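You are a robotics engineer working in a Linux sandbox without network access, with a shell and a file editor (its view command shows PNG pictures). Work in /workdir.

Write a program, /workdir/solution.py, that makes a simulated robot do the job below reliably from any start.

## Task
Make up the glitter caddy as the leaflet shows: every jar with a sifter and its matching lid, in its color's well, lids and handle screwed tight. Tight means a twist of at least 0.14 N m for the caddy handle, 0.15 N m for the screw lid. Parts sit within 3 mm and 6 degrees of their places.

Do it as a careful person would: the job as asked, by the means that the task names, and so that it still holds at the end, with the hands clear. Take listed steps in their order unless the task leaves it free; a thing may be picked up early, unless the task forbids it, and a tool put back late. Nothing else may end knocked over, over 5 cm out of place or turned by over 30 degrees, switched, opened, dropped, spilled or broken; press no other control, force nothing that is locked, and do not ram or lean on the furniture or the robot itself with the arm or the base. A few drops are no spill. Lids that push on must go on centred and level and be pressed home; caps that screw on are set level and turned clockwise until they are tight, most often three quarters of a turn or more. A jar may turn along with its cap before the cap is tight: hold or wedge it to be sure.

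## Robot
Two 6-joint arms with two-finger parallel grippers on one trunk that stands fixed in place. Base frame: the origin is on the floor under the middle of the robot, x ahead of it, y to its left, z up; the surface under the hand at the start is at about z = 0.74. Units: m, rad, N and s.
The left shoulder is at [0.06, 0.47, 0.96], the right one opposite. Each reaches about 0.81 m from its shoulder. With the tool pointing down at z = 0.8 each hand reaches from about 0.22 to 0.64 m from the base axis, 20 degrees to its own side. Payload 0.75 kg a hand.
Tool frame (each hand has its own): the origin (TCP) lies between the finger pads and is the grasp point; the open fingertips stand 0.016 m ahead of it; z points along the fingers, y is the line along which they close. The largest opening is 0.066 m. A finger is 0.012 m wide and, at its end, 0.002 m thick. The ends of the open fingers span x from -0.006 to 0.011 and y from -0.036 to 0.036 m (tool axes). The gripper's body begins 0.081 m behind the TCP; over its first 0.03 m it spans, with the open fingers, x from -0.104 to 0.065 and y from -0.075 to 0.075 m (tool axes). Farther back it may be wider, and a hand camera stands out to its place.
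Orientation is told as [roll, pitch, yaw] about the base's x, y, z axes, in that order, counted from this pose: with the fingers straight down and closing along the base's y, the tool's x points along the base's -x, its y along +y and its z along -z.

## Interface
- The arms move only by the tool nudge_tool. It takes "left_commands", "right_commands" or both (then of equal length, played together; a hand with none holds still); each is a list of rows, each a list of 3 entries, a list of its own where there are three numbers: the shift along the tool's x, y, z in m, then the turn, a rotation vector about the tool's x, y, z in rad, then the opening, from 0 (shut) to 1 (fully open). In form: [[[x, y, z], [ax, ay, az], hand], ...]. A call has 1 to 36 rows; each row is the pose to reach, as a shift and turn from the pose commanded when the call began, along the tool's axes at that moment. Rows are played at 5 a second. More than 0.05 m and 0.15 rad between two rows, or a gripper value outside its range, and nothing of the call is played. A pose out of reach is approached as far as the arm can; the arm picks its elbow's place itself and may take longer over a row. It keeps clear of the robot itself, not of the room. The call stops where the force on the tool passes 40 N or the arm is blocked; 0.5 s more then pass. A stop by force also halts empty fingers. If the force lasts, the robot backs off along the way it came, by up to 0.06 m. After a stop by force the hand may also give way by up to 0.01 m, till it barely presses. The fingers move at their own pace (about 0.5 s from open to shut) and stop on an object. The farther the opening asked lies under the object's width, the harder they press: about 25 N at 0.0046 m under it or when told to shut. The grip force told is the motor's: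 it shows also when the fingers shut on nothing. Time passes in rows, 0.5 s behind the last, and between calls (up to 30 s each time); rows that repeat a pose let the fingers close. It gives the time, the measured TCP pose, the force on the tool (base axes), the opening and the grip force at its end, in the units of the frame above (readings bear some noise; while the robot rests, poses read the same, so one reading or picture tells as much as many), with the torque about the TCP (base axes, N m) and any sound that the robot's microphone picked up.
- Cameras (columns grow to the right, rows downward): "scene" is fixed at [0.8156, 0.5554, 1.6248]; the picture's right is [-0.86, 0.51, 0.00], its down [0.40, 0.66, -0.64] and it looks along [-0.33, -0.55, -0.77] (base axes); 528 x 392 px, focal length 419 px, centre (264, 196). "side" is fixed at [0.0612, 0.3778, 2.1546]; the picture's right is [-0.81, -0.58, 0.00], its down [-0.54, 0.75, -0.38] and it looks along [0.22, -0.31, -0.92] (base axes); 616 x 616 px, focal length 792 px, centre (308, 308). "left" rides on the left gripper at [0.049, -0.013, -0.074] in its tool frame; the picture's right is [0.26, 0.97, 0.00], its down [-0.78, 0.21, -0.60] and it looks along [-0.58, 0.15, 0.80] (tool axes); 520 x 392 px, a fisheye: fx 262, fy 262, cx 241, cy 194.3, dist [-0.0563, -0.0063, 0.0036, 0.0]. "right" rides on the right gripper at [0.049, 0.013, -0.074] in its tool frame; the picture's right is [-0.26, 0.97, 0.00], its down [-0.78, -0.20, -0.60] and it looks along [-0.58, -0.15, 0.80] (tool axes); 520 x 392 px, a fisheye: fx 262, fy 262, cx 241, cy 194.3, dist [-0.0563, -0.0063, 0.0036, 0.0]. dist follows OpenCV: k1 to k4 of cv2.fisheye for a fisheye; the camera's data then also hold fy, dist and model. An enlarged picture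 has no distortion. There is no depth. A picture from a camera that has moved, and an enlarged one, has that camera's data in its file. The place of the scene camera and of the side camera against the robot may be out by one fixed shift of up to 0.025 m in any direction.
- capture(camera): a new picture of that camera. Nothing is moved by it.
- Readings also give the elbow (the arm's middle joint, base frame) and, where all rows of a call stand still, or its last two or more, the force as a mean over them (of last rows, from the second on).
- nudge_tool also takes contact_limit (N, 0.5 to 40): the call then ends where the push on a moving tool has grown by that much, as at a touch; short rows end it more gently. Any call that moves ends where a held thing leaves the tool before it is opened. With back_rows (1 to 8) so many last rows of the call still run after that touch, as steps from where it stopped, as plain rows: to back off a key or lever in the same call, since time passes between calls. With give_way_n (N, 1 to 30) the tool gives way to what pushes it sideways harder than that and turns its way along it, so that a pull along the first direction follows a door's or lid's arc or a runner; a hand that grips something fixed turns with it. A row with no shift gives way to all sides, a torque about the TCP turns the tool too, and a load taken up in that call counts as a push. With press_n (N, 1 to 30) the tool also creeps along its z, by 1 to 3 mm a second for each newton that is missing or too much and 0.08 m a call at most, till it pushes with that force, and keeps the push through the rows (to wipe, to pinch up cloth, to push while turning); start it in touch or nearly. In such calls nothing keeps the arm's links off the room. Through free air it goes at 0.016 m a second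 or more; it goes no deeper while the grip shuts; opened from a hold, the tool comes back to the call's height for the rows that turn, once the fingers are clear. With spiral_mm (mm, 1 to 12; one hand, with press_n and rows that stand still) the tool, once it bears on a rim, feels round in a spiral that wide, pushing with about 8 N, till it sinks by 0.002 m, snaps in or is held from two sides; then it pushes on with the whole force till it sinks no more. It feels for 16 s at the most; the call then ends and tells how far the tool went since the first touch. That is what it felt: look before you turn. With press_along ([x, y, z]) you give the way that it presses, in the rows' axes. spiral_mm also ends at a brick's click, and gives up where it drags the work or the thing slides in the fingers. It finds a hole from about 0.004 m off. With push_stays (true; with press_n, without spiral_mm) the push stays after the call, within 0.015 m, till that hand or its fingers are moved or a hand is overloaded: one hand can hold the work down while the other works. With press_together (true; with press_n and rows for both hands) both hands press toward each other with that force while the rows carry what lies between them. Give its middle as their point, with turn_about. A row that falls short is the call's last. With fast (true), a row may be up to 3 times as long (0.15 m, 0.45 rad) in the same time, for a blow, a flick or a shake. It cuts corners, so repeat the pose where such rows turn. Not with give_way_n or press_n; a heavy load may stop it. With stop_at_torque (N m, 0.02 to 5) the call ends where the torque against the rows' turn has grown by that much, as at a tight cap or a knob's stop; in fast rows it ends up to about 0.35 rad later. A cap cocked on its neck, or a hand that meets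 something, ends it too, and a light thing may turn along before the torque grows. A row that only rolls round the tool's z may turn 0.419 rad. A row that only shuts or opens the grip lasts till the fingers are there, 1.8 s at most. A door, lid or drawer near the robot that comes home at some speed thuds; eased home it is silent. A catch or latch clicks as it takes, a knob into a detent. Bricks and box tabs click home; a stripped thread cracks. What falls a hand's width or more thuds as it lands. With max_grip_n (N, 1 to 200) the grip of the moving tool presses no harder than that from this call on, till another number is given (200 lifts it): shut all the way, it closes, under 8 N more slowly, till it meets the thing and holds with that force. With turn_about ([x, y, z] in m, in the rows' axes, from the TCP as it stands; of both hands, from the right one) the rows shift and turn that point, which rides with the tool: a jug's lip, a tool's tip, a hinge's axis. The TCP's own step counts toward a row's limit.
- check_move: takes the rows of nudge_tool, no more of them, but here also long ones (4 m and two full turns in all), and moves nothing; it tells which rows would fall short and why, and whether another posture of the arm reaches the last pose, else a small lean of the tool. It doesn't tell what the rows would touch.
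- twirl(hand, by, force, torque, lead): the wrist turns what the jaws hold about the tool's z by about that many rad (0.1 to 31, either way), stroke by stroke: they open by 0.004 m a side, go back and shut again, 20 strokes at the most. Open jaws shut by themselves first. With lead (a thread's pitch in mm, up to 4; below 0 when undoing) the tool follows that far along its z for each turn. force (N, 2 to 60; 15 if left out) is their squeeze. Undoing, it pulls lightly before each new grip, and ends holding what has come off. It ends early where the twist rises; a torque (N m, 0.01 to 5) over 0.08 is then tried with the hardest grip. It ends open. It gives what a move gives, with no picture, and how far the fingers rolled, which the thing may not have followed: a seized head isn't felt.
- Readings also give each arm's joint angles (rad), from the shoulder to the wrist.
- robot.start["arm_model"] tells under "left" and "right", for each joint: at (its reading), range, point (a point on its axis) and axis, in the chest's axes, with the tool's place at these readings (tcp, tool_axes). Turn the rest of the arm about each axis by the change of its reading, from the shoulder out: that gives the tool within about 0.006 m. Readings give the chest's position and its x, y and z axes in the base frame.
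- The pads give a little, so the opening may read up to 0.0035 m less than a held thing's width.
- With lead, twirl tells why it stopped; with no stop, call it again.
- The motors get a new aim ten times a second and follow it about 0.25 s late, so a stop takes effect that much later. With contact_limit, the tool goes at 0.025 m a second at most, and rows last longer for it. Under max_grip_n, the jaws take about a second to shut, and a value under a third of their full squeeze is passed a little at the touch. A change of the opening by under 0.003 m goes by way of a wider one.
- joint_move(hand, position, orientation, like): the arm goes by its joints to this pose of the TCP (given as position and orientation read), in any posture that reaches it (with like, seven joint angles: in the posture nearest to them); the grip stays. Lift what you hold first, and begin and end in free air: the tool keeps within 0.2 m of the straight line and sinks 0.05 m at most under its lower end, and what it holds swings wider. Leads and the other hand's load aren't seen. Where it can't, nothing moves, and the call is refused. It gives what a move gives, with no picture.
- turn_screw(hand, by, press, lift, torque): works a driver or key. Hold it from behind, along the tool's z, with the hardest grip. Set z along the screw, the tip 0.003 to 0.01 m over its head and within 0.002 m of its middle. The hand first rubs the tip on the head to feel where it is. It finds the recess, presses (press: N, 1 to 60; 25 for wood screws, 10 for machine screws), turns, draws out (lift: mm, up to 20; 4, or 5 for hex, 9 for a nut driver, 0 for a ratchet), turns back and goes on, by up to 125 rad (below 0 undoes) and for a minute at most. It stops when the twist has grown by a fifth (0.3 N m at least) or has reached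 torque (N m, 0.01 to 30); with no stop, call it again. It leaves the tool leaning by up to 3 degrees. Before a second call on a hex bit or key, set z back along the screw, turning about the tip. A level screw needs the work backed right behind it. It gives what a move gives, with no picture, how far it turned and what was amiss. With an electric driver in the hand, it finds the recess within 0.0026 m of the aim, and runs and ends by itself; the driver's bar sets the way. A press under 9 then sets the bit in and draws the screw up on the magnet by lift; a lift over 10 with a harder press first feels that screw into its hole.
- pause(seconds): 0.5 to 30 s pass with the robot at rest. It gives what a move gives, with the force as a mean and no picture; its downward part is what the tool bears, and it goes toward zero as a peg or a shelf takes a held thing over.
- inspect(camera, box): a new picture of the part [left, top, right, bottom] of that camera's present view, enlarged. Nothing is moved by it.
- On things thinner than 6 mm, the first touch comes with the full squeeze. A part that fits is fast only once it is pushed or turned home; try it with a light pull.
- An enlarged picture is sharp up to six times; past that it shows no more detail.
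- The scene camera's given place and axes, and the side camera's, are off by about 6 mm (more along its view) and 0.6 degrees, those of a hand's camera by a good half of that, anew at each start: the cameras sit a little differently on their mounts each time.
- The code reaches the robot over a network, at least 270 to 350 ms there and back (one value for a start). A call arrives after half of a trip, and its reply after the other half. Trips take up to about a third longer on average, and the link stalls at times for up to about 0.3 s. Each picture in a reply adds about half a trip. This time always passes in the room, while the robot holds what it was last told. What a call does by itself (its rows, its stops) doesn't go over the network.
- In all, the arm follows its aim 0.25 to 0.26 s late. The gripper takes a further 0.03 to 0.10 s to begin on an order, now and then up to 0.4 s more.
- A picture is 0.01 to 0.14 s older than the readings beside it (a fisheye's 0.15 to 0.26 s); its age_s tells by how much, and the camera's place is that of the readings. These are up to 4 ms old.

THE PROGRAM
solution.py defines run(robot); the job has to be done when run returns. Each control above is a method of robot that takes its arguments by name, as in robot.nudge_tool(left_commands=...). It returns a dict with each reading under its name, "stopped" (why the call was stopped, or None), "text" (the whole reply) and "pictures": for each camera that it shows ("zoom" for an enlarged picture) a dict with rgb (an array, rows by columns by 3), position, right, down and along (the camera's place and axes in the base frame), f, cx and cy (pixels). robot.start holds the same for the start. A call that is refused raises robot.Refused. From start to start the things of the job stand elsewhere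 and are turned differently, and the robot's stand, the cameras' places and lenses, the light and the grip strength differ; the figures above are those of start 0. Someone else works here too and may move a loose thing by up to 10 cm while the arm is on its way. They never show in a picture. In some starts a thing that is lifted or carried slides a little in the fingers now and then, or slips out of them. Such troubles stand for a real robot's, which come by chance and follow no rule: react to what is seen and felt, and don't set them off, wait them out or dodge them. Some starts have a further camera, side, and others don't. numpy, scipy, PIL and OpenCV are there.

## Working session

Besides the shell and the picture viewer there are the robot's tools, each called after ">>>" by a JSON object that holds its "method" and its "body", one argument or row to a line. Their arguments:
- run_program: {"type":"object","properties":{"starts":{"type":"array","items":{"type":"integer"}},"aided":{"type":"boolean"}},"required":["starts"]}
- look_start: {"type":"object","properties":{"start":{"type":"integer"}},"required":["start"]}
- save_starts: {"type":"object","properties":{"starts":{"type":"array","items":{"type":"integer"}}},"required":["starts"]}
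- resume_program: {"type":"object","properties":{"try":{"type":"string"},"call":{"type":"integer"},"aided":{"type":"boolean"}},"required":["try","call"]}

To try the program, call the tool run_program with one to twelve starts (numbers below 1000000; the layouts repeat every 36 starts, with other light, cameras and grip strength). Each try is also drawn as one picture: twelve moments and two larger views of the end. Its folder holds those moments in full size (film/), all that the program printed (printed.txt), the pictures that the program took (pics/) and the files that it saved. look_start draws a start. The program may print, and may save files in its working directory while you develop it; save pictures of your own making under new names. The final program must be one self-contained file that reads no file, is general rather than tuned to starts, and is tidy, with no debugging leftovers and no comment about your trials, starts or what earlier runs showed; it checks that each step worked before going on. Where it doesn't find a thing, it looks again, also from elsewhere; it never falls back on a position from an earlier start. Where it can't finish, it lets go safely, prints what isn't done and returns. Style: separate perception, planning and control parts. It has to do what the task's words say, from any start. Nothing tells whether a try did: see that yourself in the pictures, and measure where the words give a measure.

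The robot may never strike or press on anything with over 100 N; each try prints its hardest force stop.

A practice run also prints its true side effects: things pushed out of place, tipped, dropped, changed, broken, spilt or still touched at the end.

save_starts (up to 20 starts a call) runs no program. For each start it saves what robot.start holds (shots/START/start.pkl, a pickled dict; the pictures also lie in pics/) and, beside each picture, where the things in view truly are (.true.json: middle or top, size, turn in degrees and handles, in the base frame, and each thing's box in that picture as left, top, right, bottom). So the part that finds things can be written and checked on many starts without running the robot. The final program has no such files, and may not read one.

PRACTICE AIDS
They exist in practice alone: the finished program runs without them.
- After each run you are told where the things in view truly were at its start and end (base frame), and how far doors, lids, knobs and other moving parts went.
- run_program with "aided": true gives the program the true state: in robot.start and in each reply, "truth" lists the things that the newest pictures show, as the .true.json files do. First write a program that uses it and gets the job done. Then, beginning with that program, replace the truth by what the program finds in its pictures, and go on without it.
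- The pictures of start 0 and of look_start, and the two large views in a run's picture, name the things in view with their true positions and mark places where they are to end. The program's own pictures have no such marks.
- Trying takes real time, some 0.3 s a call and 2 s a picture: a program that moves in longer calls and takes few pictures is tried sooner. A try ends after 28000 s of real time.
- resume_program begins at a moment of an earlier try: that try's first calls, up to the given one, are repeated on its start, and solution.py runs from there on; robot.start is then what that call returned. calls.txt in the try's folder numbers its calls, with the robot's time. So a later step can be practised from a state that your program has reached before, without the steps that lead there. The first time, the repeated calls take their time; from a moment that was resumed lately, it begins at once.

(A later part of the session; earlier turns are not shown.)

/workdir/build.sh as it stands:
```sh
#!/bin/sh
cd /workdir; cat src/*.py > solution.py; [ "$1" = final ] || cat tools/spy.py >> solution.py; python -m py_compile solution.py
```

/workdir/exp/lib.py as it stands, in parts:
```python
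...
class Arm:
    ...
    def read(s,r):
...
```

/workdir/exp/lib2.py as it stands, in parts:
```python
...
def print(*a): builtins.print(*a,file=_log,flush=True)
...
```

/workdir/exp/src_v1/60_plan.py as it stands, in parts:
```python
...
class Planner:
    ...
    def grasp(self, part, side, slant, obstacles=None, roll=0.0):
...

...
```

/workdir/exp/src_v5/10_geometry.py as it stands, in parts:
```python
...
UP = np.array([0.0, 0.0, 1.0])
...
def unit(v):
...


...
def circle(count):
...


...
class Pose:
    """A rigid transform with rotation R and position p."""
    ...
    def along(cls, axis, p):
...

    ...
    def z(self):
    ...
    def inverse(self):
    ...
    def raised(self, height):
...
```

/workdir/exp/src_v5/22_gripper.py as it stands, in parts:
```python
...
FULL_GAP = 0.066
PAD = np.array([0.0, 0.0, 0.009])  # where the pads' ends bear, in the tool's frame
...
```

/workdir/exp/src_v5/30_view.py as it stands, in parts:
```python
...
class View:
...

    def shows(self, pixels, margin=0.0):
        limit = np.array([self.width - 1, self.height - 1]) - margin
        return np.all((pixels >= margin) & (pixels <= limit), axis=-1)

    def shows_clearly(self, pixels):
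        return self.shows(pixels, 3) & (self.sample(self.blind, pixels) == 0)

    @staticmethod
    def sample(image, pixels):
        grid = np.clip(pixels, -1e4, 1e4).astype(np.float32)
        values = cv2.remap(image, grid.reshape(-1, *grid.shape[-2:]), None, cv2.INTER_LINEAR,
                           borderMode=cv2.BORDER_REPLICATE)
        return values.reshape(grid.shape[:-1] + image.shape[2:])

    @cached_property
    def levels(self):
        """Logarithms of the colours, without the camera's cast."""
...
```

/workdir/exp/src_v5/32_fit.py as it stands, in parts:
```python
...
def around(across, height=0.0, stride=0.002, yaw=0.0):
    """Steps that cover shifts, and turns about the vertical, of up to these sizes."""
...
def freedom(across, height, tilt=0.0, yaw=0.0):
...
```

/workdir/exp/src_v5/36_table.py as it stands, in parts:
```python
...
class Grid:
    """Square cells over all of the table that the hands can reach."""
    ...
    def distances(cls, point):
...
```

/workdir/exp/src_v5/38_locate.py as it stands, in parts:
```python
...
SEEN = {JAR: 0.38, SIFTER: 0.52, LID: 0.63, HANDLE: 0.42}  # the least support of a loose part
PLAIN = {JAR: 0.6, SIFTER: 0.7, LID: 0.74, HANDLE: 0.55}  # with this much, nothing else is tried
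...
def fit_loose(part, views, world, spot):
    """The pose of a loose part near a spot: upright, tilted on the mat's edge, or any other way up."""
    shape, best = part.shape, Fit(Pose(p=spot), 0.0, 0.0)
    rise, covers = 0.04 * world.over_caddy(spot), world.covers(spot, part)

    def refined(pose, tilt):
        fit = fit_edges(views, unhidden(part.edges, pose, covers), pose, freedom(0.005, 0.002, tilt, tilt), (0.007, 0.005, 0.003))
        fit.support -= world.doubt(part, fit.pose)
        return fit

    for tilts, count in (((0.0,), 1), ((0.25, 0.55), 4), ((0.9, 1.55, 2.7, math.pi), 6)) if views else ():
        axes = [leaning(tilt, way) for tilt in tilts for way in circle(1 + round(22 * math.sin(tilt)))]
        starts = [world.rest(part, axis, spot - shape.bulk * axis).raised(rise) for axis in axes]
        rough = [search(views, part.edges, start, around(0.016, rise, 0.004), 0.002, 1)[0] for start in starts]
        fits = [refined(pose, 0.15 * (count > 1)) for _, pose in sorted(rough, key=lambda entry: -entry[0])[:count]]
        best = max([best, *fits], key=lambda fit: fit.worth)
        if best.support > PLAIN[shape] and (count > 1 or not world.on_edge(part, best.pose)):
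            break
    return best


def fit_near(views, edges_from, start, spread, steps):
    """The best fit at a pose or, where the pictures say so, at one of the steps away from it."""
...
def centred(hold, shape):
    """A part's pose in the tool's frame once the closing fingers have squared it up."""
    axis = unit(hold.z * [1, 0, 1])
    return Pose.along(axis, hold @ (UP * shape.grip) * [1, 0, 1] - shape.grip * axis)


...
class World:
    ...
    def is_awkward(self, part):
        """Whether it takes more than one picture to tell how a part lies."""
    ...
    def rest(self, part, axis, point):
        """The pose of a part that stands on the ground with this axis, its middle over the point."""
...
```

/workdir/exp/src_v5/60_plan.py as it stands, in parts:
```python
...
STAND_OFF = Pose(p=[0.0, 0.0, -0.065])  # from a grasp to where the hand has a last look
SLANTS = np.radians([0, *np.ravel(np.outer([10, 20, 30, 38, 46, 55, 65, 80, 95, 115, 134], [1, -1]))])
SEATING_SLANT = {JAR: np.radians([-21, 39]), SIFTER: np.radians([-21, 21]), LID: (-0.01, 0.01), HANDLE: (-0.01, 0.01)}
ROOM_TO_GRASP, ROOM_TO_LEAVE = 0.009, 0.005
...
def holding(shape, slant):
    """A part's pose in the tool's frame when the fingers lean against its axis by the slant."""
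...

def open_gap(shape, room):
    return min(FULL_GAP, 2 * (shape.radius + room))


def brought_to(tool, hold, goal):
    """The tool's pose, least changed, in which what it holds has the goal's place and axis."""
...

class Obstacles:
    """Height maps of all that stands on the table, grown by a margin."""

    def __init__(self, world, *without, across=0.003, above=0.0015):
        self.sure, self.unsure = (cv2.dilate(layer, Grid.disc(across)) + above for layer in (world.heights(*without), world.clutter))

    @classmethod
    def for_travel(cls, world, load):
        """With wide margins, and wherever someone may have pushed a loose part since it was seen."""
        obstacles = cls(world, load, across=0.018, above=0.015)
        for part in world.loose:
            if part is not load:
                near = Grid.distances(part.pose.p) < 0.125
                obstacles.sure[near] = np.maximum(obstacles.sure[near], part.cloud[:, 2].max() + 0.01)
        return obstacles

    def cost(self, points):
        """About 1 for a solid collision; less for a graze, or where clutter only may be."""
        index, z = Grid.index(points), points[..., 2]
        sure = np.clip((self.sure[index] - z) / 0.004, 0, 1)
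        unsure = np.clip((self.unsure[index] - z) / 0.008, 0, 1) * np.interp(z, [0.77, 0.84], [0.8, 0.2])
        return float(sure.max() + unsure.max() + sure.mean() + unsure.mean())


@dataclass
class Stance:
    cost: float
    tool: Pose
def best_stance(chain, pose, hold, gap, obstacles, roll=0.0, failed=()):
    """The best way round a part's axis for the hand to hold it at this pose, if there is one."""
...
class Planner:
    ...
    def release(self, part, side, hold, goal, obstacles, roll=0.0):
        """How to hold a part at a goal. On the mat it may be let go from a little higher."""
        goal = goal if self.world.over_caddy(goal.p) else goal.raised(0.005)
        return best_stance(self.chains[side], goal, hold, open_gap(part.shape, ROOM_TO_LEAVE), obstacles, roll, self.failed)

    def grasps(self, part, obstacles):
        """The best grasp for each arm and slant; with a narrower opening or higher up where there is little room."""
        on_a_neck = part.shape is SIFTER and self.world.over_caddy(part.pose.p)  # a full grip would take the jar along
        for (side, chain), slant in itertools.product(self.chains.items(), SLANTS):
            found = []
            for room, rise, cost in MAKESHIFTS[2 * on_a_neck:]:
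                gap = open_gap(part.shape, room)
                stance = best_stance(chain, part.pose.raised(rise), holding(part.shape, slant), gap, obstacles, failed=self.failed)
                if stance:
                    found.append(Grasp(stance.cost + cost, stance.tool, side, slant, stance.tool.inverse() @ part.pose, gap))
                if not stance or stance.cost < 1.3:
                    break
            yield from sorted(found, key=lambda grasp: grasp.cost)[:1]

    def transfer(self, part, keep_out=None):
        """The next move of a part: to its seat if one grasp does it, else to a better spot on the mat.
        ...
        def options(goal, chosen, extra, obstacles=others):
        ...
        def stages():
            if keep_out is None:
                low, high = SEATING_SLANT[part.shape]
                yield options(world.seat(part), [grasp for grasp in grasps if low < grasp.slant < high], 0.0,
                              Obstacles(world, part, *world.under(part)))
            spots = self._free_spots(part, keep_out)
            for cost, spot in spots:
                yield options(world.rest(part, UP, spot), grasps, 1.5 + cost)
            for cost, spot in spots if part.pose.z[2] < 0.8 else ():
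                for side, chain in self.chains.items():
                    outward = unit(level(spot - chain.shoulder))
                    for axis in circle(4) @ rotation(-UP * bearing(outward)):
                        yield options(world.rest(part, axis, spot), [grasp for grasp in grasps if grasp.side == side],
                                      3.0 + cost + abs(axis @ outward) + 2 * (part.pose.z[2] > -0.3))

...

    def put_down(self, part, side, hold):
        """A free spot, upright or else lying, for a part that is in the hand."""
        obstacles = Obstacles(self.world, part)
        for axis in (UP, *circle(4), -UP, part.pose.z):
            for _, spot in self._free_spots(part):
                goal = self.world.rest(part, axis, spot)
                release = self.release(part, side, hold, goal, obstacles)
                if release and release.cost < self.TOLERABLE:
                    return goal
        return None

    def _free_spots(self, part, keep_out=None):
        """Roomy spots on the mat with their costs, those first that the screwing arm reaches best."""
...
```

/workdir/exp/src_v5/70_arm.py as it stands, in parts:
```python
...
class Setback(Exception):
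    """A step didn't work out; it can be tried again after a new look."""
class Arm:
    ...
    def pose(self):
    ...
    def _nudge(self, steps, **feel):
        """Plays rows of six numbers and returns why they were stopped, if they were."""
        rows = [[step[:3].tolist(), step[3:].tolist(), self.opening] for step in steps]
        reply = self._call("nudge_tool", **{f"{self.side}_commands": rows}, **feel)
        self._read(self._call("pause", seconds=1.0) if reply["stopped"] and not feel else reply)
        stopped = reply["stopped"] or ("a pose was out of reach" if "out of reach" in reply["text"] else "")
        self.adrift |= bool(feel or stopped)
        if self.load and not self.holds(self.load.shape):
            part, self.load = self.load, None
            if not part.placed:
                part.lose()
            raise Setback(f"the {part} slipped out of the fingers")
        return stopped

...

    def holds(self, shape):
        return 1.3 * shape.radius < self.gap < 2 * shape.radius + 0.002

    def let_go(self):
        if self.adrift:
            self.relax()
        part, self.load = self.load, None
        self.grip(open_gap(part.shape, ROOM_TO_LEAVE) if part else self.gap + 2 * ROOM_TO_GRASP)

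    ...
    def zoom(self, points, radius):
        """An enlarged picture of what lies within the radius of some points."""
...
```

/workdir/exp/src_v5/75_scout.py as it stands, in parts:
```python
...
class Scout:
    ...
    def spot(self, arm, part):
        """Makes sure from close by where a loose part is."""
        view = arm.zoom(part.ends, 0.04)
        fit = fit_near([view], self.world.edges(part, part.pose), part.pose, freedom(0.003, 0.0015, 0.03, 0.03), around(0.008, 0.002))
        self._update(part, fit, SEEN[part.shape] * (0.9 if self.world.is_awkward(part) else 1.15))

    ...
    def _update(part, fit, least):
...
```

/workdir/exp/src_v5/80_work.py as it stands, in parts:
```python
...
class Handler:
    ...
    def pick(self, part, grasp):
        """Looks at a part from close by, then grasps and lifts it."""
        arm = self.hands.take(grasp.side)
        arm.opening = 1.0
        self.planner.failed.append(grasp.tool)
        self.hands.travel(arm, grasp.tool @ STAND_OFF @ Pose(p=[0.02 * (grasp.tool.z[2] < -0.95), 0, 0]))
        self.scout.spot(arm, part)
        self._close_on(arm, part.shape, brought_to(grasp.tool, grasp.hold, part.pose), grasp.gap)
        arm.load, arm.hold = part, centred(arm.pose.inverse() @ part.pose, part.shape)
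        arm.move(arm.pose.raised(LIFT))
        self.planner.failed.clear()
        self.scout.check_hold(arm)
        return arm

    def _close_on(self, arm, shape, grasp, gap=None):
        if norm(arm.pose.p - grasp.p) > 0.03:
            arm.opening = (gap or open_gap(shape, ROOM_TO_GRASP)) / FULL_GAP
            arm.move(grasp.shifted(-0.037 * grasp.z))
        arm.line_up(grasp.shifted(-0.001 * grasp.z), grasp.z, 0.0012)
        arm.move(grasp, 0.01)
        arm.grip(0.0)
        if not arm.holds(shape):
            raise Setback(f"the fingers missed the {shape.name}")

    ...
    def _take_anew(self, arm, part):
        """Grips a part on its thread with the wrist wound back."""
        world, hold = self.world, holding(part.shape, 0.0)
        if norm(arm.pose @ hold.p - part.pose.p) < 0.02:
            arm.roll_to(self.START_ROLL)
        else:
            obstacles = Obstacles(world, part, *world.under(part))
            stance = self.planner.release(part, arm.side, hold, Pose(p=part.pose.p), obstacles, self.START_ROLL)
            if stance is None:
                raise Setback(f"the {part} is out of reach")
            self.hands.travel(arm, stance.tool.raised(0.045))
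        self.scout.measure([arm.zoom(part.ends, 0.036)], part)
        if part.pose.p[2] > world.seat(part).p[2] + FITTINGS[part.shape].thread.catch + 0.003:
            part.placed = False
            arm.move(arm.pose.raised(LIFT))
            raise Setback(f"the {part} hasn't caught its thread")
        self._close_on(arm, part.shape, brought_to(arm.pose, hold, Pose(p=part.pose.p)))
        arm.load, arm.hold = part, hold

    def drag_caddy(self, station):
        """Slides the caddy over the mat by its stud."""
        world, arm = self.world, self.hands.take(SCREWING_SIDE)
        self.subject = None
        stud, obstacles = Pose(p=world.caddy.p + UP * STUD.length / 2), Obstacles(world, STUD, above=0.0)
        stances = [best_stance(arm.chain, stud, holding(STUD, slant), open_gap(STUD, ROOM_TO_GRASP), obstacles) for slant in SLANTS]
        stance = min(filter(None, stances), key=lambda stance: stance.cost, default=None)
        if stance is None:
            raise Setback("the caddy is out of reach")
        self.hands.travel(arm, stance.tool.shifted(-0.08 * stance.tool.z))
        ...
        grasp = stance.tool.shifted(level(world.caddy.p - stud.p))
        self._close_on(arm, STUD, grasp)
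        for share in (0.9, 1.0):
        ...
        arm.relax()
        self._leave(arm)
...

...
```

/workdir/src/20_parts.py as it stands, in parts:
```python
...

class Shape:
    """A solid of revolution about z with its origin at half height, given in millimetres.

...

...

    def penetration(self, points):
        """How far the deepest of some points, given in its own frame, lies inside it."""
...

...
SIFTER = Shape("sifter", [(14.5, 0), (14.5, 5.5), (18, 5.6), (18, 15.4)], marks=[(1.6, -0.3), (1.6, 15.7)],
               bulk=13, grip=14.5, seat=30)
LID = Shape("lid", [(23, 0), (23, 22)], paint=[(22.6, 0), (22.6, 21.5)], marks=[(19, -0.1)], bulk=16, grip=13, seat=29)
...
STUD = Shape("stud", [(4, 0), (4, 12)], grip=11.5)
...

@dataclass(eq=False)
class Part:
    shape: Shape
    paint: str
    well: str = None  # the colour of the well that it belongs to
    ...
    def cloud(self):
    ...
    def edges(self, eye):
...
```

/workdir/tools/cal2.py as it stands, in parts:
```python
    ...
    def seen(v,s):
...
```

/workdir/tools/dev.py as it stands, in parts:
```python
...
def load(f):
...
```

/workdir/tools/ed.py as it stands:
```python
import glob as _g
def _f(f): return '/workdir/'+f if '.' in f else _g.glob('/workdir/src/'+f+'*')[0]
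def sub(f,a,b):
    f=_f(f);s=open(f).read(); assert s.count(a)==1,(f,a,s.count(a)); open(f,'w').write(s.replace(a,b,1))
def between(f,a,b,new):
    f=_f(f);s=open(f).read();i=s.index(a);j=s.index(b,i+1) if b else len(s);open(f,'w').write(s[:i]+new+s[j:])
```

View /workdir/view/a.png

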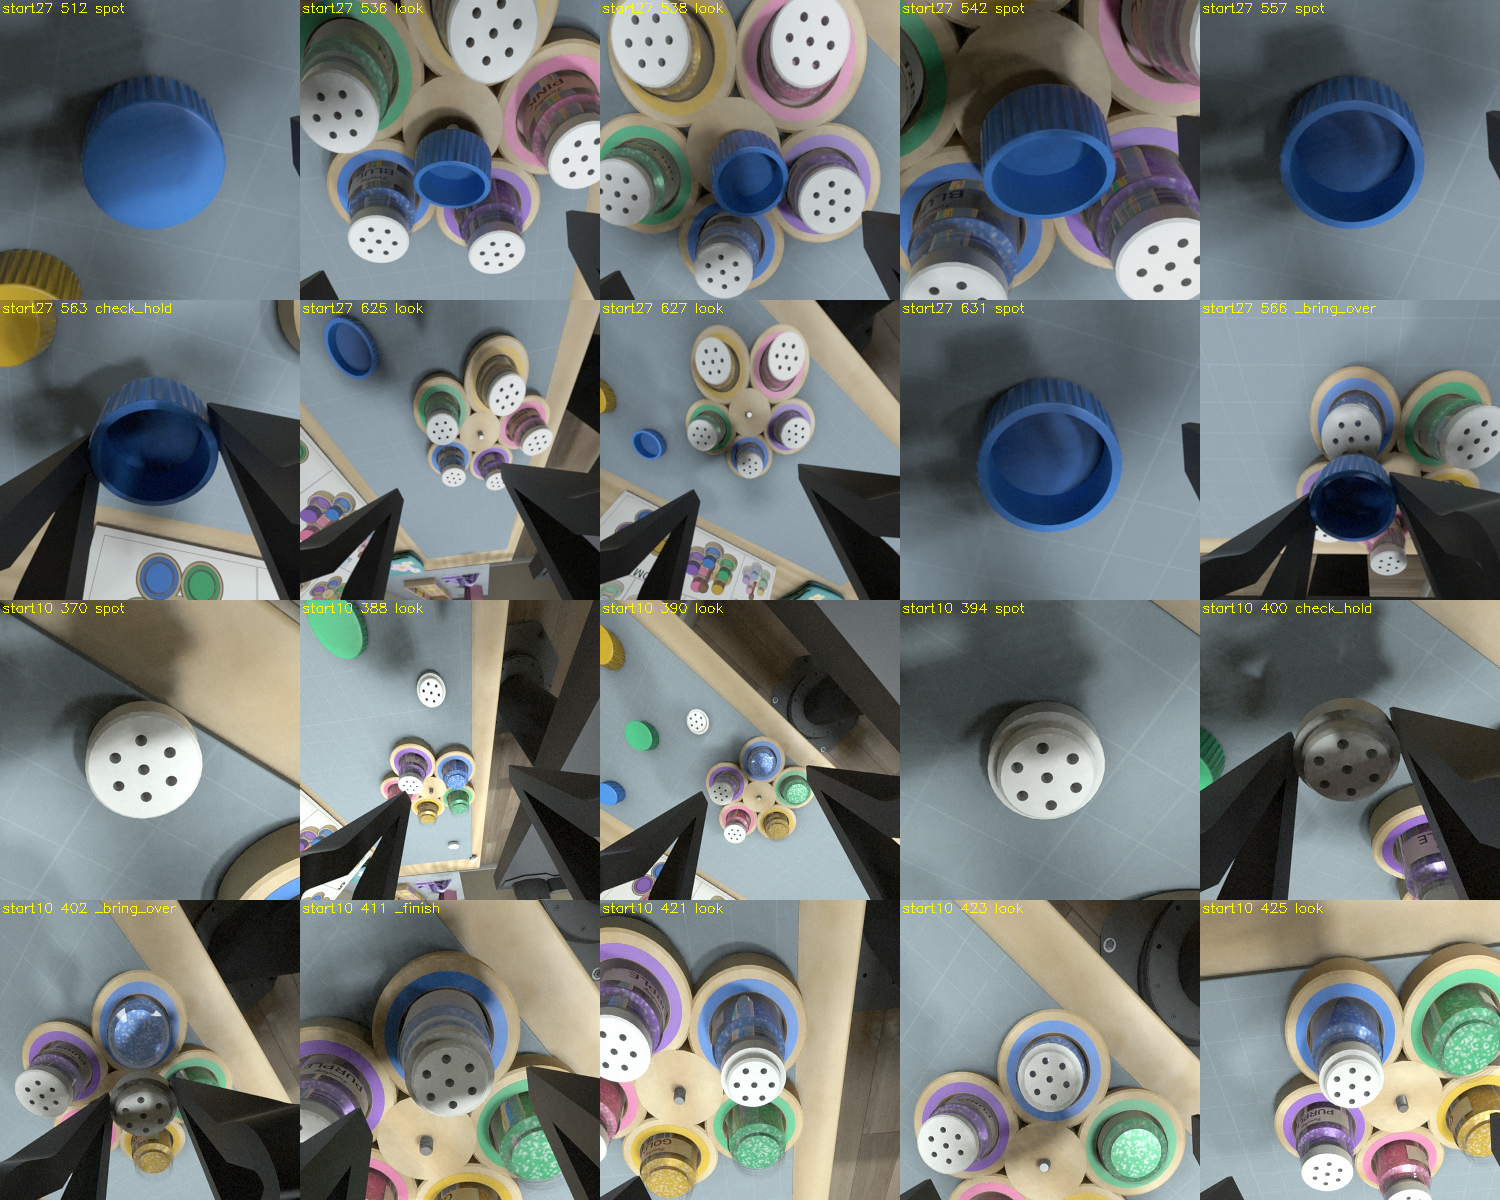

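```bash
cd /workdir && cat src/10_geometry.py | sed -n 40,107p; cat > tools/st.py <<'EOF'
exec(open('/workdir/tools/pl.py').read())
class _UU(pickle.Unpickler):
    def persistent_load(s, k): return None if k[0] == 'robot' else globals()[k[1]] if k[0] == 'glob' else np.load(s.folder + '/' + k[1])['a']
def job_at(run,n):
    folder='/workdir/runs/'+run;u=_UU(open('%s/state%s.pkl'%(folder,n),'rb'));u.folder=folder;return u.load()[0]
def show(T): return T and '%s cost %.1f/%.1f slant %.0f gap %.0f z %s -> %s'%(T.grasp.side,T.grasp.cost,T.cost,np.degrees(T.grasp.slant),T.grasp.gap*1000,T.grasp.tool.z,'seat' if T.seats else (T.goal.p,T.goal.z))
EOF
cat > /tmp/t.py <<'EOF'
exec(open('/workdir/tools/st.py').read())
J=job_at('043_start9',430);W,P=J.world,J.planner
p=[p for p in W.sifters if p.well=='gold'][0];print(p.pose.p,p.pose.z)
O=Obstacles(W,p)
for g in P.grasps(p,O):
    if abs(g.slant)<1.2:
        r=[P.release(p,g.side,g.hold,W.rest(p,UP,s),O) for c,s in P._free_spots(p)[:10]]
        print(g.side,round(np.degrees(g.slant)),round(g.cost,1),g.tool.z,[x and round(float(x.cost),1) for x in r])
t=time.time();print(show(P.transfer(p)),time.time()-t)
EOF
python3 /tmp/t.py
```

```text
    return math.atan2(v[1], v[0])


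def rotation(vector):
    return cv2.Rodrigues(np.asarray(vector, float))[0]


def rotation_vector(matrix):
    return Rotation.from_matrix(matrix).as_rotvec()


def rotation_onto(a, b):
    """The smallest rotation that turns direction a into direction b."""
    axis = np.cross(a, b)
    if norm(axis) < 1e-9:
        axis = np.cross(a, [0.6, 0.8, 0.0])
    return rotation(unit(axis) * angle_between(a, b))


class Pose:
    """A rigid transform with rotation R and position p."""

    def __init__(self, R=None, p=(0.0, 0.0, 0.0)):
        self.R = np.eye(3) if R is None else np.asarray(R, float)
        self.p = np.array(p, float)

    @classmethod
    def along(cls, axis, p):
        return cls(rotation_onto(UP, unit(axis)), p)

    @property
    def z(self):
        return self.R[:, 2]

    def __matmul__(self, other):
        if isinstance(other, Pose):
            return Pose(self.R @ other.R, self.R @ other.p + self.p)
        return np.asarray(other, float) @ self.R.T + self.p

    def inverse(self):
        return Pose(self.R.T, -self.R.T @ self.p)

    def shifted(self, shift):
        return Pose(self.R, self.p + shift)

    def raised(self, height):
        return self.shifted(UP * height)

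    def stepped(self, step):
        """This pose after a shift and a turn (six numbers) in its own axes."""
        return self @ Pose(rotation(step[3:]), step[:3])

    def step_to(self, other):
        relative = self.inverse() @ other
        return np.r_[relative.p, rotation_vector(relative.R)]

    def toward(self, other, share):
        return self.stepped(self.step_to(other) * share)

    def turned_about(self, point, R):
        return Pose(R @ self.R, point + R @ (self.p - point))


def tool_axes(yaw, pitch=0.0):
    """Fingers down, facing along yaw, with their tips swung that way by pitch."""
    return rotation([0, 0, yaw]) @ rotation([0, -pitch, 0]) @ TOOL_DOWN


[ 0.32 -0.24  0.77] [-0.68  0.73  0.  ]
right -30 13.2 [ 0.26 -0.94 -0.23] [0.2, 0.1, 0.1, 0.1, 0.1, 0.1, 0.1, 0.2, 0.1, 0.1]
right -38 11.2 [ 0.29 -0.8  -0.52] [0.2, 0.2, 0.2, 0.2, 0.3, 0.2, 0.2, 0.3, 0.3, 0.3]
right -46 10.5 [ 0.45 -0.53 -0.72] [0.4, 0.3, 0.3, 0.3, 0.3, 0.3, 0.3, 0.5, 0.4, 0.4]
right 55 10.8 [ 0.06 -0.72 -0.69] [0.6, 0.6, None, 0.6, 0.6, None, 0.6, 0.6, 0.6, 0.6]
right -55 1.5 [ 0.36 -0.44 -0.82] [10.6, 10.6, 10.6, 10.6, 10.6, 10.5, 10.6, 10.7, 10.6, 10.7]
right 65 10.3 [ 0.08 -0.49 -0.87] [11.0, None, None, None, 11.0, None, 10.8, 11.0, 11.0, 11.0]
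right -65 0.2 [ 0.25 -0.34 -0.91] [11.3, 11.2, 11.1, 11.1, 11.3, 11.0, 11.1, 11.2, 11.2, 11.3]
right cost 0.1/5.9 slant 80 gap 54 z [ 0.08 -0.16 -0.98] -> (array([ 0.32, -0.24,  0.77]), array([-0.67,  0.74, -0.  ])) 3.8788862228393555
```

```bash
cd /workdir && python3 - <<'EOF'
exec(open('tools/ed.py').read())
sub('10_','''    def stepped(self, step):''','''    def upturned(self):
        return Pose(self.R * [1, -1, -1], self.p)

    def stepped(self, step):''')
sub('20_','''    def penetration(self''','''    def width(self, hold):
        """How far apart the fingers stand when it has this pose in the tool's frame."""
        return self.length if by_the_faces(hold) else 2 * self.radius

    def penetration(self''')
sub('20_','''class Shape:''','''def by_the_faces(hold):
    """Whether the fingers close along the axis of a part that has this pose in the tool's frame."""
    return abs(hold.z[1]) > 0.7


class Shape:''')
sub('38_','''    axis = unit(hold.z * [1, 0, 1])
''','''    if by_the_faces(hold):
        return Pose.along(hold.z * [0, 1, 0], hold.p * [1, 0, 1])
    axis = unit(hold.z * [1, 0, 1])
''')
sub('38_','''        fits = [refined(pose, 0.15 * (count > 1)) for _, pose in sorted(rough, key=lambda entry: -entry[0])[:count]]
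''','''        likeliest = [pose for _, pose in sorted(rough, key=lambda entry: -entry[0])[:count]]
        fits = [refined(way, 0.15 * (count > 1)) for pose in likeliest for way in (pose, pose.upturned())]
''')
between('75_','''        view = arm.zoom(part.ends, 0.04)
        fit = fit_near([view], self.world.edges(part, part.pose)''','''
    @staticmethod''','''        view, spread = arm.zoom(part.ends, 0.04), freedom(0.003, 0.0015, 0.03, 0.03)
        fit, upturned = (fit_near([view], self.world.edges(part, pose), pose, spread, around(0.008, 0.002))
                         for pose in (part.pose, part.pose.upturned()))
        if upturned.support > max(fit.support + 0.08, PLAIN[part.shape]):
            part.pose = upturned.pose
            raise Setback(f"the {part} lies the other way up")
        self._update(part, fit, SEEN[part.shape] * (0.9 if self.world.is_awkward(part) else 1.15))
''')
sub('60_','''def open_gap(shape, room):
    return min(FULL_GAP, 2 * (shape.radius + room))
''','''def holds_for(part):
    """The ways to hold a part, with their slants. A disc on its edge may also be taken by its faces."""
    holds = [(slant, holding(part.shape, slant)) for slant in SLANTS]
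    if part.shape in (LID, SIFTER) and abs(part.pose.z[2]) < 0.7:
        holds += [(math.pi, Pose.along([0, way, 0], PAD + UP * part.shape.radius / 2)) for way in (-1, 1)]
    return holds


def open_gap(shape, hold, room):
    return min(FULL_GAP, shape.width(hold) + 2 * room)
''')
sub('60_','open_gap(part.shape, ROOM_TO_LEAVE), obstacles, roll','open_gap(part.shape, hold, ROOM_TO_LEAVE), obstacles, roll')
sub('60_','for (side, chain), slant in itertools.product(self.chains.items(), SLANTS):','for (side, chain), (slant, hold) in itertools.product(self.chains.items(), holds_for(part)):')
sub('60_','gap = open_gap(part.shape, room)','gap = open_gap(part.shape, hold, room)')
sub('60_','part.pose.raised(rise), holding(part.shape, slant), gap','part.pose.raised(rise), hold, gap')
between('60_','''            for cost, spot in spots if part.pose.z[2] < 0.8 else ():''','''
        found = []
        for count''','''            for (cost, spot), axis in itertools.product(spots, circle(6)) if part.pose.z[2] < 0.8 else ():
                goal = world.rest(part, axis, spot)
                if (righting := self._righting_cost(part, goal, others)) < self.TOLERABLE:
                    yield options(goal, grasps, 1.5 + cost + righting + 1.5 * (part.pose.z[2] > -0.3))
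''')
sub('60_','''    def put_down(self, part, side, hold):''','''    def _righting_cost(self, part, lying, obstacles):
        """What it will take to stand a part upright from a pose on its side."""
        upright = self.world.rest(part, UP, lying.p)
        stances = ([self.release(part, side, holding(part.shape, slant), pose, obstacles) for pose in (lying.raised(-0.005), upright)]
                   for side in SIDES for slant in np.radians([-46, 46]))
        return min((grasp.cost + release.cost for grasp, release in stances if grasp and release), default=math.inf)

    def put_down(self, part, side, hold):''')
sub('70_','''    def holds(self, shape):
        return 1.3 * shape.radius < self.gap < 2 * shape.radius + 0.002
''','''    def holds(self, width):
        return 0.65 * width < self.gap < width + 0.002
''')
sub('70_','not self.holds(self.load.shape):','not self.holds(self.load.shape.width(self.hold)):')
sub('70_','open_gap(part.shape, ROOM_TO_LEAVE) if part','open_gap(part.shape, self.hold, ROOM_TO_LEAVE) if part')
sub('80_','self._close_on(arm, part.shape, brought_to(grasp.tool, grasp.hold, part.pose), grasp.gap)','self._close_on(arm, part.shape, grasp.hold, brought_to(grasp.tool, grasp.hold, part.pose), grasp.gap)')
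sub('80_','def _close_on(self, arm, shape, grasp, gap=None):','def _close_on(self, arm, shape, hold, grasp, gap=None):')
sub('80_','(gap or open_gap(shape, ROOM_TO_GRASP))','(gap or open_gap(shape, hold, ROOM_TO_GRASP))')
sub('80_','if not arm.holds(shape):','if not arm.holds(shape.width(hold)):')
sub('80_','self._close_on(arm, part.shape, brought_to(arm.pose, hold','self._close_on(arm, part.shape, hold, brought_to(arm.pose, hold')
sub('80_','''        stances = [best_stance(arm.chain, stud, holding(STUD, slant), open_gap(STUD, ROOM_TO_GRASP), obstacles) for slant in SLANTS]
''','''        holds = [holding(STUD, slant) for slant in SLANTS]
        stances = [best_stance(arm.chain, stud, hold, open_gap(STUD, hold, ROOM_TO_GRASP), obstacles) for hold in holds]
''')
sub('80_','self._close_on(arm, STUD, grasp)','self._close_on(arm, STUD, stance.tool.inverse() @ stud, grasp)')
EOF
./build.sh; cat > /tmp/t.py <<'EOF'
exec(open('/workdir/tools/st.py').read())
for run,n,kind,well in [('043_start9',430,SIFTER,'gold'),('043_start9',347,SIFTER,'gold'),('043_start2',433,LID,'blue'),('043_start2',486,LID,'blue'),('043_start2',584,LID,'purple'),('043_start2',251,SIFTER,'gold'),('043_start27',534,LID,'blue'),('043_start10',567,LID,'gold'),('043_start10',419,SIFTER,'blue'),('043_start10',392,SIFTER,'blue')]:
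    J=job_at(run,n);W,P=J.world,J.planner
    p=[p for p in W.parts if p.well==well and p.shape is kind][0]
    if run[-2:] in('27','10'): p.pose=p.pose.upturned().raised(.004*(kind is SIFTER))
    print(run,n,p.pose.p,p.pose.z)
    for i in range(4):
        t=time.time();T=P.transfer(p);print('   ',show(T),'%.1fs'%(time.time()-t))
        if not T or T.seats: break
        p.pose=T.goal
EOF
python3 /tmp/t.py
```

```text
043_start9 430 [ 0.32 -0.24  0.77] [-0.68  0.73  0.  ]
    right cost 0.1/4.7 slant 80 gap 54 z [ 0.08 -0.16 -0.98] -> (array([ 0.33, -0.28,  0.77]), array([1., 0., 0.])) 1.8s
    right cost 0.3/2.7 slant 46 gap 54 z [-0.69 -0.   -0.72] -> (array([ 0.33, -0.28,  0.76]), array([0., 0., 1.])) 0.5s
    right cost 0.0/0.1 slant 0 gap 54 z [ 0.  0. -1.] -> seat 0.2s
043_start9 347 [ 0.42 -0.04  0.79] [ 0.88 -0.48  0.03]
    left cost 4.6/10.0 slant 95 gap 44 z [-0.32 -0.8  -0.51] -> (array([0.32, 0.08, 0.77]), array([1., 0., 0.])) 9.4s
    left cost 0.4/3.2 slant 46 gap 54 z [-0.69 -0.19 -0.69] -> (array([0.32, 0.08, 0.76]), array([0., 0., 1.])) 0.6s
    left cost 0.0/0.2 slant 10 gap 54 z [ 0.09 -0.15 -0.98] -> seat 0.3s
043_start2 433 [ 0.41 -0.06  0.79] [0.52 0.84 0.16]
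    left cost 11.0/13.4 slant 20 gap 64 z [-0.37 -0.8  -0.47] -> (array([0.32, 0.08, 0.76]), array([0., 0., 1.])) 10.4s
    right cost 0.1/2.1 slant 10 gap 64 z [ 0.09  0.15 -0.98] -> (array([ 0.38, -0.25,  0.76]), array([0., 0., 1.])) 0.7s
    right cost 0.0/0.1 slant 0 gap 64 z [ 0.  0. -1.] -> seat 0.2s
043_start2 486 [ 0.41 -0.07  0.79] [-0.73 -0.68 -0.09]
    right cost 1.3/6.9 slant 180 gap 30 z [-0.07  0.2  -0.98] -> (array([ 0.33, -0.28,  0.77]), array([-0.5 ,  0.87, -0.  ])) 11.5s
    right cost 0.5/2.7 slant -46 gap 64 z [ 0.35 -0.6  -0.72] -> (array([ 0.33, -0.28,  0.76]), array([0., 0., 1.])) 0.7s
    right cost 0.0/0.1 slant 0 gap 64 z [ 0.  0. -1.] -> seat 0.3s
043_start2 584 [ 0.27 -0.03  0.76] [-0.22  0.01  0.98]
    right cost 0.1/0.1 slant 0 gap 64 z [ 0.22 -0.01 -0.98] -> seat 0.4s
043_start2 251 [ 0.54 -0.29  0.77] [0.78 0.63 0.05]
    right cost 0.0/4.8 slant 80 gap 54 z [-0.08 -0.1  -0.99] -> (array([ 0.54, -0.29,  0.77]), array([ 0.5 , -0.87,  0.  ])) 0.9s
    right cost 0.4/2.9 slant 46 gap 54 z [-0.19  0.69 -0.69] -> (array([ 0.54, -0.29,  0.76]), array([0., 0., 1.])) 0.6s
    right cost 0.0/0.0 slant 0 gap 54 z [ 0.  0. -1.] -> seat 0.3s
043_start27 534 [ 0.39 -0.06  0.79] [-0.12 -0.3  -0.95]
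    right cost 10.5/14.5 slant -134 gap 64 z [ 0.08  0.45 -0.89] -> (array([ 0.37, -0.29,  0.77]), array([ 0.5 , -0.87,  0.  ])) 6.5s
    right cost 0.6/2.6 slant -38 gap 64 z [-0.53  0.6  -0.59] -> (array([ 0.37, -0.29,  0.76]), array([0., 0., 1.])) 0.9s
    right cost 0.0/0.1 slant 0 gap 64 z [ 0.  0. -1.] -> seat 0.2s
043_start10 567 [ 0.38 -0.06  0.79] [-0.27 -0.12 -0.96]
    right cost 10.7/14.7 slant -134 gap 64 z [ 0.42  0.25 -0.87] -> (array([ 0.31, -0.28,  0.77]), array([-0.5 ,  0.87, -0.  ])) 5.2s
    right cost 0.5/2.7 slant -46 gap 64 z [ 0.19 -0.69 -0.69] -> (array([ 0.31, -0.28,  0.76]), array([0., 0., 1.])) 0.5s
    right cost 0.0/0.0 slant 0 gap 64 z [ 0.  0. -1.] -> seat 0.2s
043_start10 419 [ 0.32 -0.11  0.82] [-0. -0. -1.]
    right cost 2.3/6.3 slant -134 gap 44 z [ 0.36 -0.62 -0.69] -> (array([ 0.33, -0.28,  0.77]), array([-0.5 ,  0.87, -0.  ])) 4.0s
    right cost 0.6/2.6 slant -38 gap 54 z [ 0.39 -0.68 -0.62] -> (array([ 0.33, -0.28,  0.76]), array([0., 0., 1.])) 0.5s
    right cost 0.0/0.0 slant 0 gap 54 z [ 0.  0. -1.] -> seat 0.2s
043_start10 392 [ 0.33 -0.23  0.76] [-0. -0. -1.]
    right cost 3.2/7.1 slant 134 gap 44 z [-0.69  0.19 -0.69] -> (array([ 0.31, -0.28,  0.77]), array([-0.5 ,  0.87, -0.  ])) 4.2s
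    right cost 0.5/2.7 slant -46 gap 54 z [ 0.35 -0.6  -0.72] -> (array([ 0.31, -0.28,  0.76]), array([0., 0., 1.])) 0.5s
    right cost 0.0/0.0 slant 0 gap 54 z [ 0.  0. -1.] -> seat 0.2s
```

```bash
cd /workdir && python3 - <<'EOF'
exec(open('tools/ed.py').read())
between('60_','class Obstacles:','''

@dataclass
class Stance''','''class Obstacles:
    """Height maps of all that stands on the table: grown by a margin, as it is, and shrunk to its core."""

    WEIGHTS = np.array([0.6, 0.5, 0.5])

    def __init__(self, world, *without, across=0.003, above=0.0015):
        heights, disc = world.heights(*without), Grid.disc(across)
        self.sure = np.dstack([cv2.dilate(heights, disc) + above, heights, cv2.erode(heights, disc) - above])
        self.unsure = cv2.dilate(world.clutter, disc) + above

    @classmethod
    def for_travel(cls, world, load):
        """With wide margins, and wherever someone may have pushed a loose part since it was seen."""
        obstacles = cls(world, load, across=0.018, above=0.015)
        for part in world.loose:
            if part is not load:
                near = Grid.distances(part.pose.p) < 0.125
                obstacles.sure[near, 0] = np.maximum(obstacles.sure[near, 0], part.cloud[:, 2].max() + 0.01)
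        return obstacles

    def cost(self, points):
        """Over 1 for a solid collision; less for a graze, or where clutter only may be."""
        index, z = Grid.index(points.reshape(-1, 3)), points.reshape(-1, 3)[:, 2]
        sure = np.clip((self.sure[index] - z[:, None]) / 0.004, 0, 1) @ self.WEIGHTS
        unsure = np.clip((self.unsure[index] - z) / 0.008, 0, 1) * np.interp(z, [0.77, 0.84], [0.8, 0.2])
        return float(sure.max() + unsure.max() + 3 * sure.mean() + unsure.mean())
''')
sub('60_','65, 80, 95, 115, 134], [1, -1]))])','65, 80, 95, 115, 134, 150, 165], [1, -1])), 180])')
sub('60_','''
        found = []
        for count, stage in enumerate(stages()):
            found += stage
            if count % 5 == 0 and any(option.cost < self.TOLERABLE - 2 * option.seats for option in found):
                break''','''
        found, least = [], min((grasp.cost for grasp in grasps), default=0.0)
        for count, stage in enumerate(stages()):
            found += stage
            if count % 5 == 0 and any(option.cost < self.TOLERABLE - 2 * option.seats for option in found):
                break''')
between('60_','''            for (cost, spot), axis in itertools.product(spots, circle(6))''','''    def _righting_cost''','''            for cost, spot in spots[:5] if part.pose.z[2] < -0.3 else ():
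                yield options(world.rest(part, -UP, spot), grasps, 6.0 + cost)
            for (cost, spot), axis in itertools.product(spots[:15], circle(6)) if part.pose.z[2] < 0.8 else ():
                goal = world.rest(part, axis, spot)
                if (righting := self._righting_cost(part, goal, others)) < self.TOLERABLE:
                    yield options(goal, grasps, 1.5 + cost + righting + 1.5 * (part.pose.z[2] > -0.3))

        found = []
        for count, stage in enumerate(stages()):
            found += stage
            if count % 5 == 0 and any(option.cost < self.TOLERABLE - 2 * option.seats for option in found):
                break
        return min(found, key=lambda option: option.cost, default=None)

''')
EOF
./build.sh; python3 /tmp/t.py | cut -c1-170
```

```text
043_start9 430 [ 0.32 -0.24  0.77] [-0.68  0.73  0.  ]
    right cost 0.1/4.7 slant 80 gap 54 z [ 0.08 -0.16 -0.98] -> (array([ 0.33, -0.28,  0.77]), array([1., 0., 0.])) 2.0s
    right cost 0.3/2.7 slant 46 gap 54 z [-0.69 -0.   -0.72] -> (array([ 0.33, -0.28,  0.76]), array([0., 0., 1.])) 0.6s
    right cost 0.0/0.1 slant 0 gap 54 z [ 0.  0. -1.] -> seat 0.2s
043_start9 347 [ 0.42 -0.04  0.79] [ 0.88 -0.48  0.03]
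    left cost 3.7/9.1 slant 95 gap 44 z [-0.32 -0.8  -0.51] -> (array([0.32, 0.08, 0.77]), array([1., 0., 0.])) 6.7s
    left cost 0.4/3.2 slant 46 gap 54 z [-0.69 -0.19 -0.69] -> (array([0.32, 0.08, 0.76]), array([0., 0., 1.])) 0.6s
    left cost 0.0/0.2 slant 10 gap 54 z [ 0.09 -0.15 -0.98] -> seat 0.3s
043_start2 433 [ 0.41 -0.06  0.79] [0.52 0.84 0.16]
    left cost 8.0/10.8 slant 38 gap 54 z [-0.2  -0.68 -0.7 ] -> (array([0.32, 0.08, 0.76]), array([0., 0., 1.])) 6.6s
    right cost 0.1/2.1 slant 10 gap 64 z [ 0.09  0.15 -0.98] -> (array([ 0.38, -0.25,  0.76]), array([0., 0., 1.])) 1.0s
    right cost 0.0/0.1 slant 0 gap 64 z [ 0.  0. -1.] -> seat 0.3s
043_start2 486 [ 0.41 -0.07  0.79] [-0.73 -0.68 -0.09]
    right cost 1.3/6.9 slant 180 gap 30 z [-0.07  0.2  -0.98] -> (array([ 0.33, -0.28,  0.77]), array([-0.5 ,  0.87, -0.  ])) 7.1s
    right cost 0.5/2.7 slant -46 gap 64 z [ 0.35 -0.6  -0.72] -> (array([ 0.33, -0.28,  0.76]), array([0., 0., 1.])) 1.0s
    right cost 0.0/0.1 slant 0 gap 64 z [ 0.  0. -1.] -> seat 0.3s
043_start2 584 [ 0.27 -0.03  0.76] [-0.22  0.01  0.98]
    right cost 0.1/0.1 slant 0 gap 64 z [ 0.22 -0.01 -0.98] -> seat 0.4s
043_start2 251 [ 0.54 -0.29  0.77] [0.78 0.63 0.05]
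    right cost 0.0/4.8 slant 80 gap 54 z [-0.08 -0.1  -0.99] -> (array([ 0.54, -0.29,  0.77]), array([ 0.5 , -0.87,  0.  ])) 0.9s
    right cost 0.4/2.9 slant 46 gap 54 z [-0.19  0.69 -0.69] -> (array([ 0.54, -0.29,  0.76]), array([0., 0., 1.])) 0.7s
    right cost 0.0/0.0 slant 0 gap 54 z [ 0.  0. -1.] -> seat 0.3s
043_start27 534 [ 0.39 -0.06  0.79] [-0.12 -0.3  -0.95]
    right cost 4.0/11.8 slant -150 gap 54 z [ 0.01  0.2  -0.98] -> (array([ 0.51, -0.19,  0.76]), array([ 0.,  0., -1.])) 5.1s
    right cost 1.7/5.6 slant -134 gap 54 z [-0.37  0.61 -0.69] -> (array([ 0.41, -0.3 ,  0.77]), array([-0.5 ,  0.87, -0.  ])) 4.3s
    right cost 0.5/2.7 slant -46 gap 64 z [ 0.35 -0.6  -0.72] -> (array([ 0.41, -0.3 ,  0.76]), array([0., 0., 1.])) 1.1s
    right cost 0.0/0.1 slant 0 gap 64 z [ 0.  0. -1.] -> seat 0.3s
043_start10 567 [ 0.38 -0.06  0.79] [-0.27 -0.12 -0.96]
    right cost 13.3/17.9 slant 150 gap 54 z [ 0.19  0.13 -0.97] -> (array([ 0.38, -0.37,  0.77]), array([-0.5 ,  0.87, -0.  ])) 4.8s
    right cost 0.6/2.6 slant -38 gap 64 z [ 0.39 -0.68 -0.62] -> (array([ 0.38, -0.37,  0.76]), array([0., 0., 1.])) 1.0s
    right cost 0.0/0.0 slant 0 gap 64 z [ 0.  0. -1.] -> seat 0.3s
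043_start10 419 [ 0.32 -0.11  0.82] [-0. -0. -1.]
    right cost 2.3/6.3 slant -134 gap 44 z [ 0.36 -0.62 -0.69] -> (array([ 0.33, -0.28,  0.77]), array([-0.5 ,  0.87, -0.  ])) 4.0s
    right cost 0.6/2.6 slant -38 gap 54 z [ 0.39 -0.68 -0.62] -> (array([ 0.33, -0.28,  0.76]), array([0., 0., 1.])) 0.7s
    right cost 0.0/0.0 slant 0 gap 54 z [ 0.  0. -1.] -> seat 0.2s
043_start10 392 [ 0.33 -0.23  0.76] [-0. -0. -1.]
    right cost 2.8/6.8 slant 134 gap 44 z [-0.69  0.19 -0.69] -> (array([ 0.31, -0.28,  0.77]), array([-0.5 ,  0.87, -0.  ])) 4.0s
    right cost 0.5/2.7 slant -46 gap 54 z [ 0.35 -0.6  -0.72] -> (array([ 0.31, -0.28,  0.76]), array([0., 0., 1.])) 0.8s
    right cost 0.0/0.0 slant 0 gap 54 z [ 0.  0. -1.] -> seat 0.3s
```

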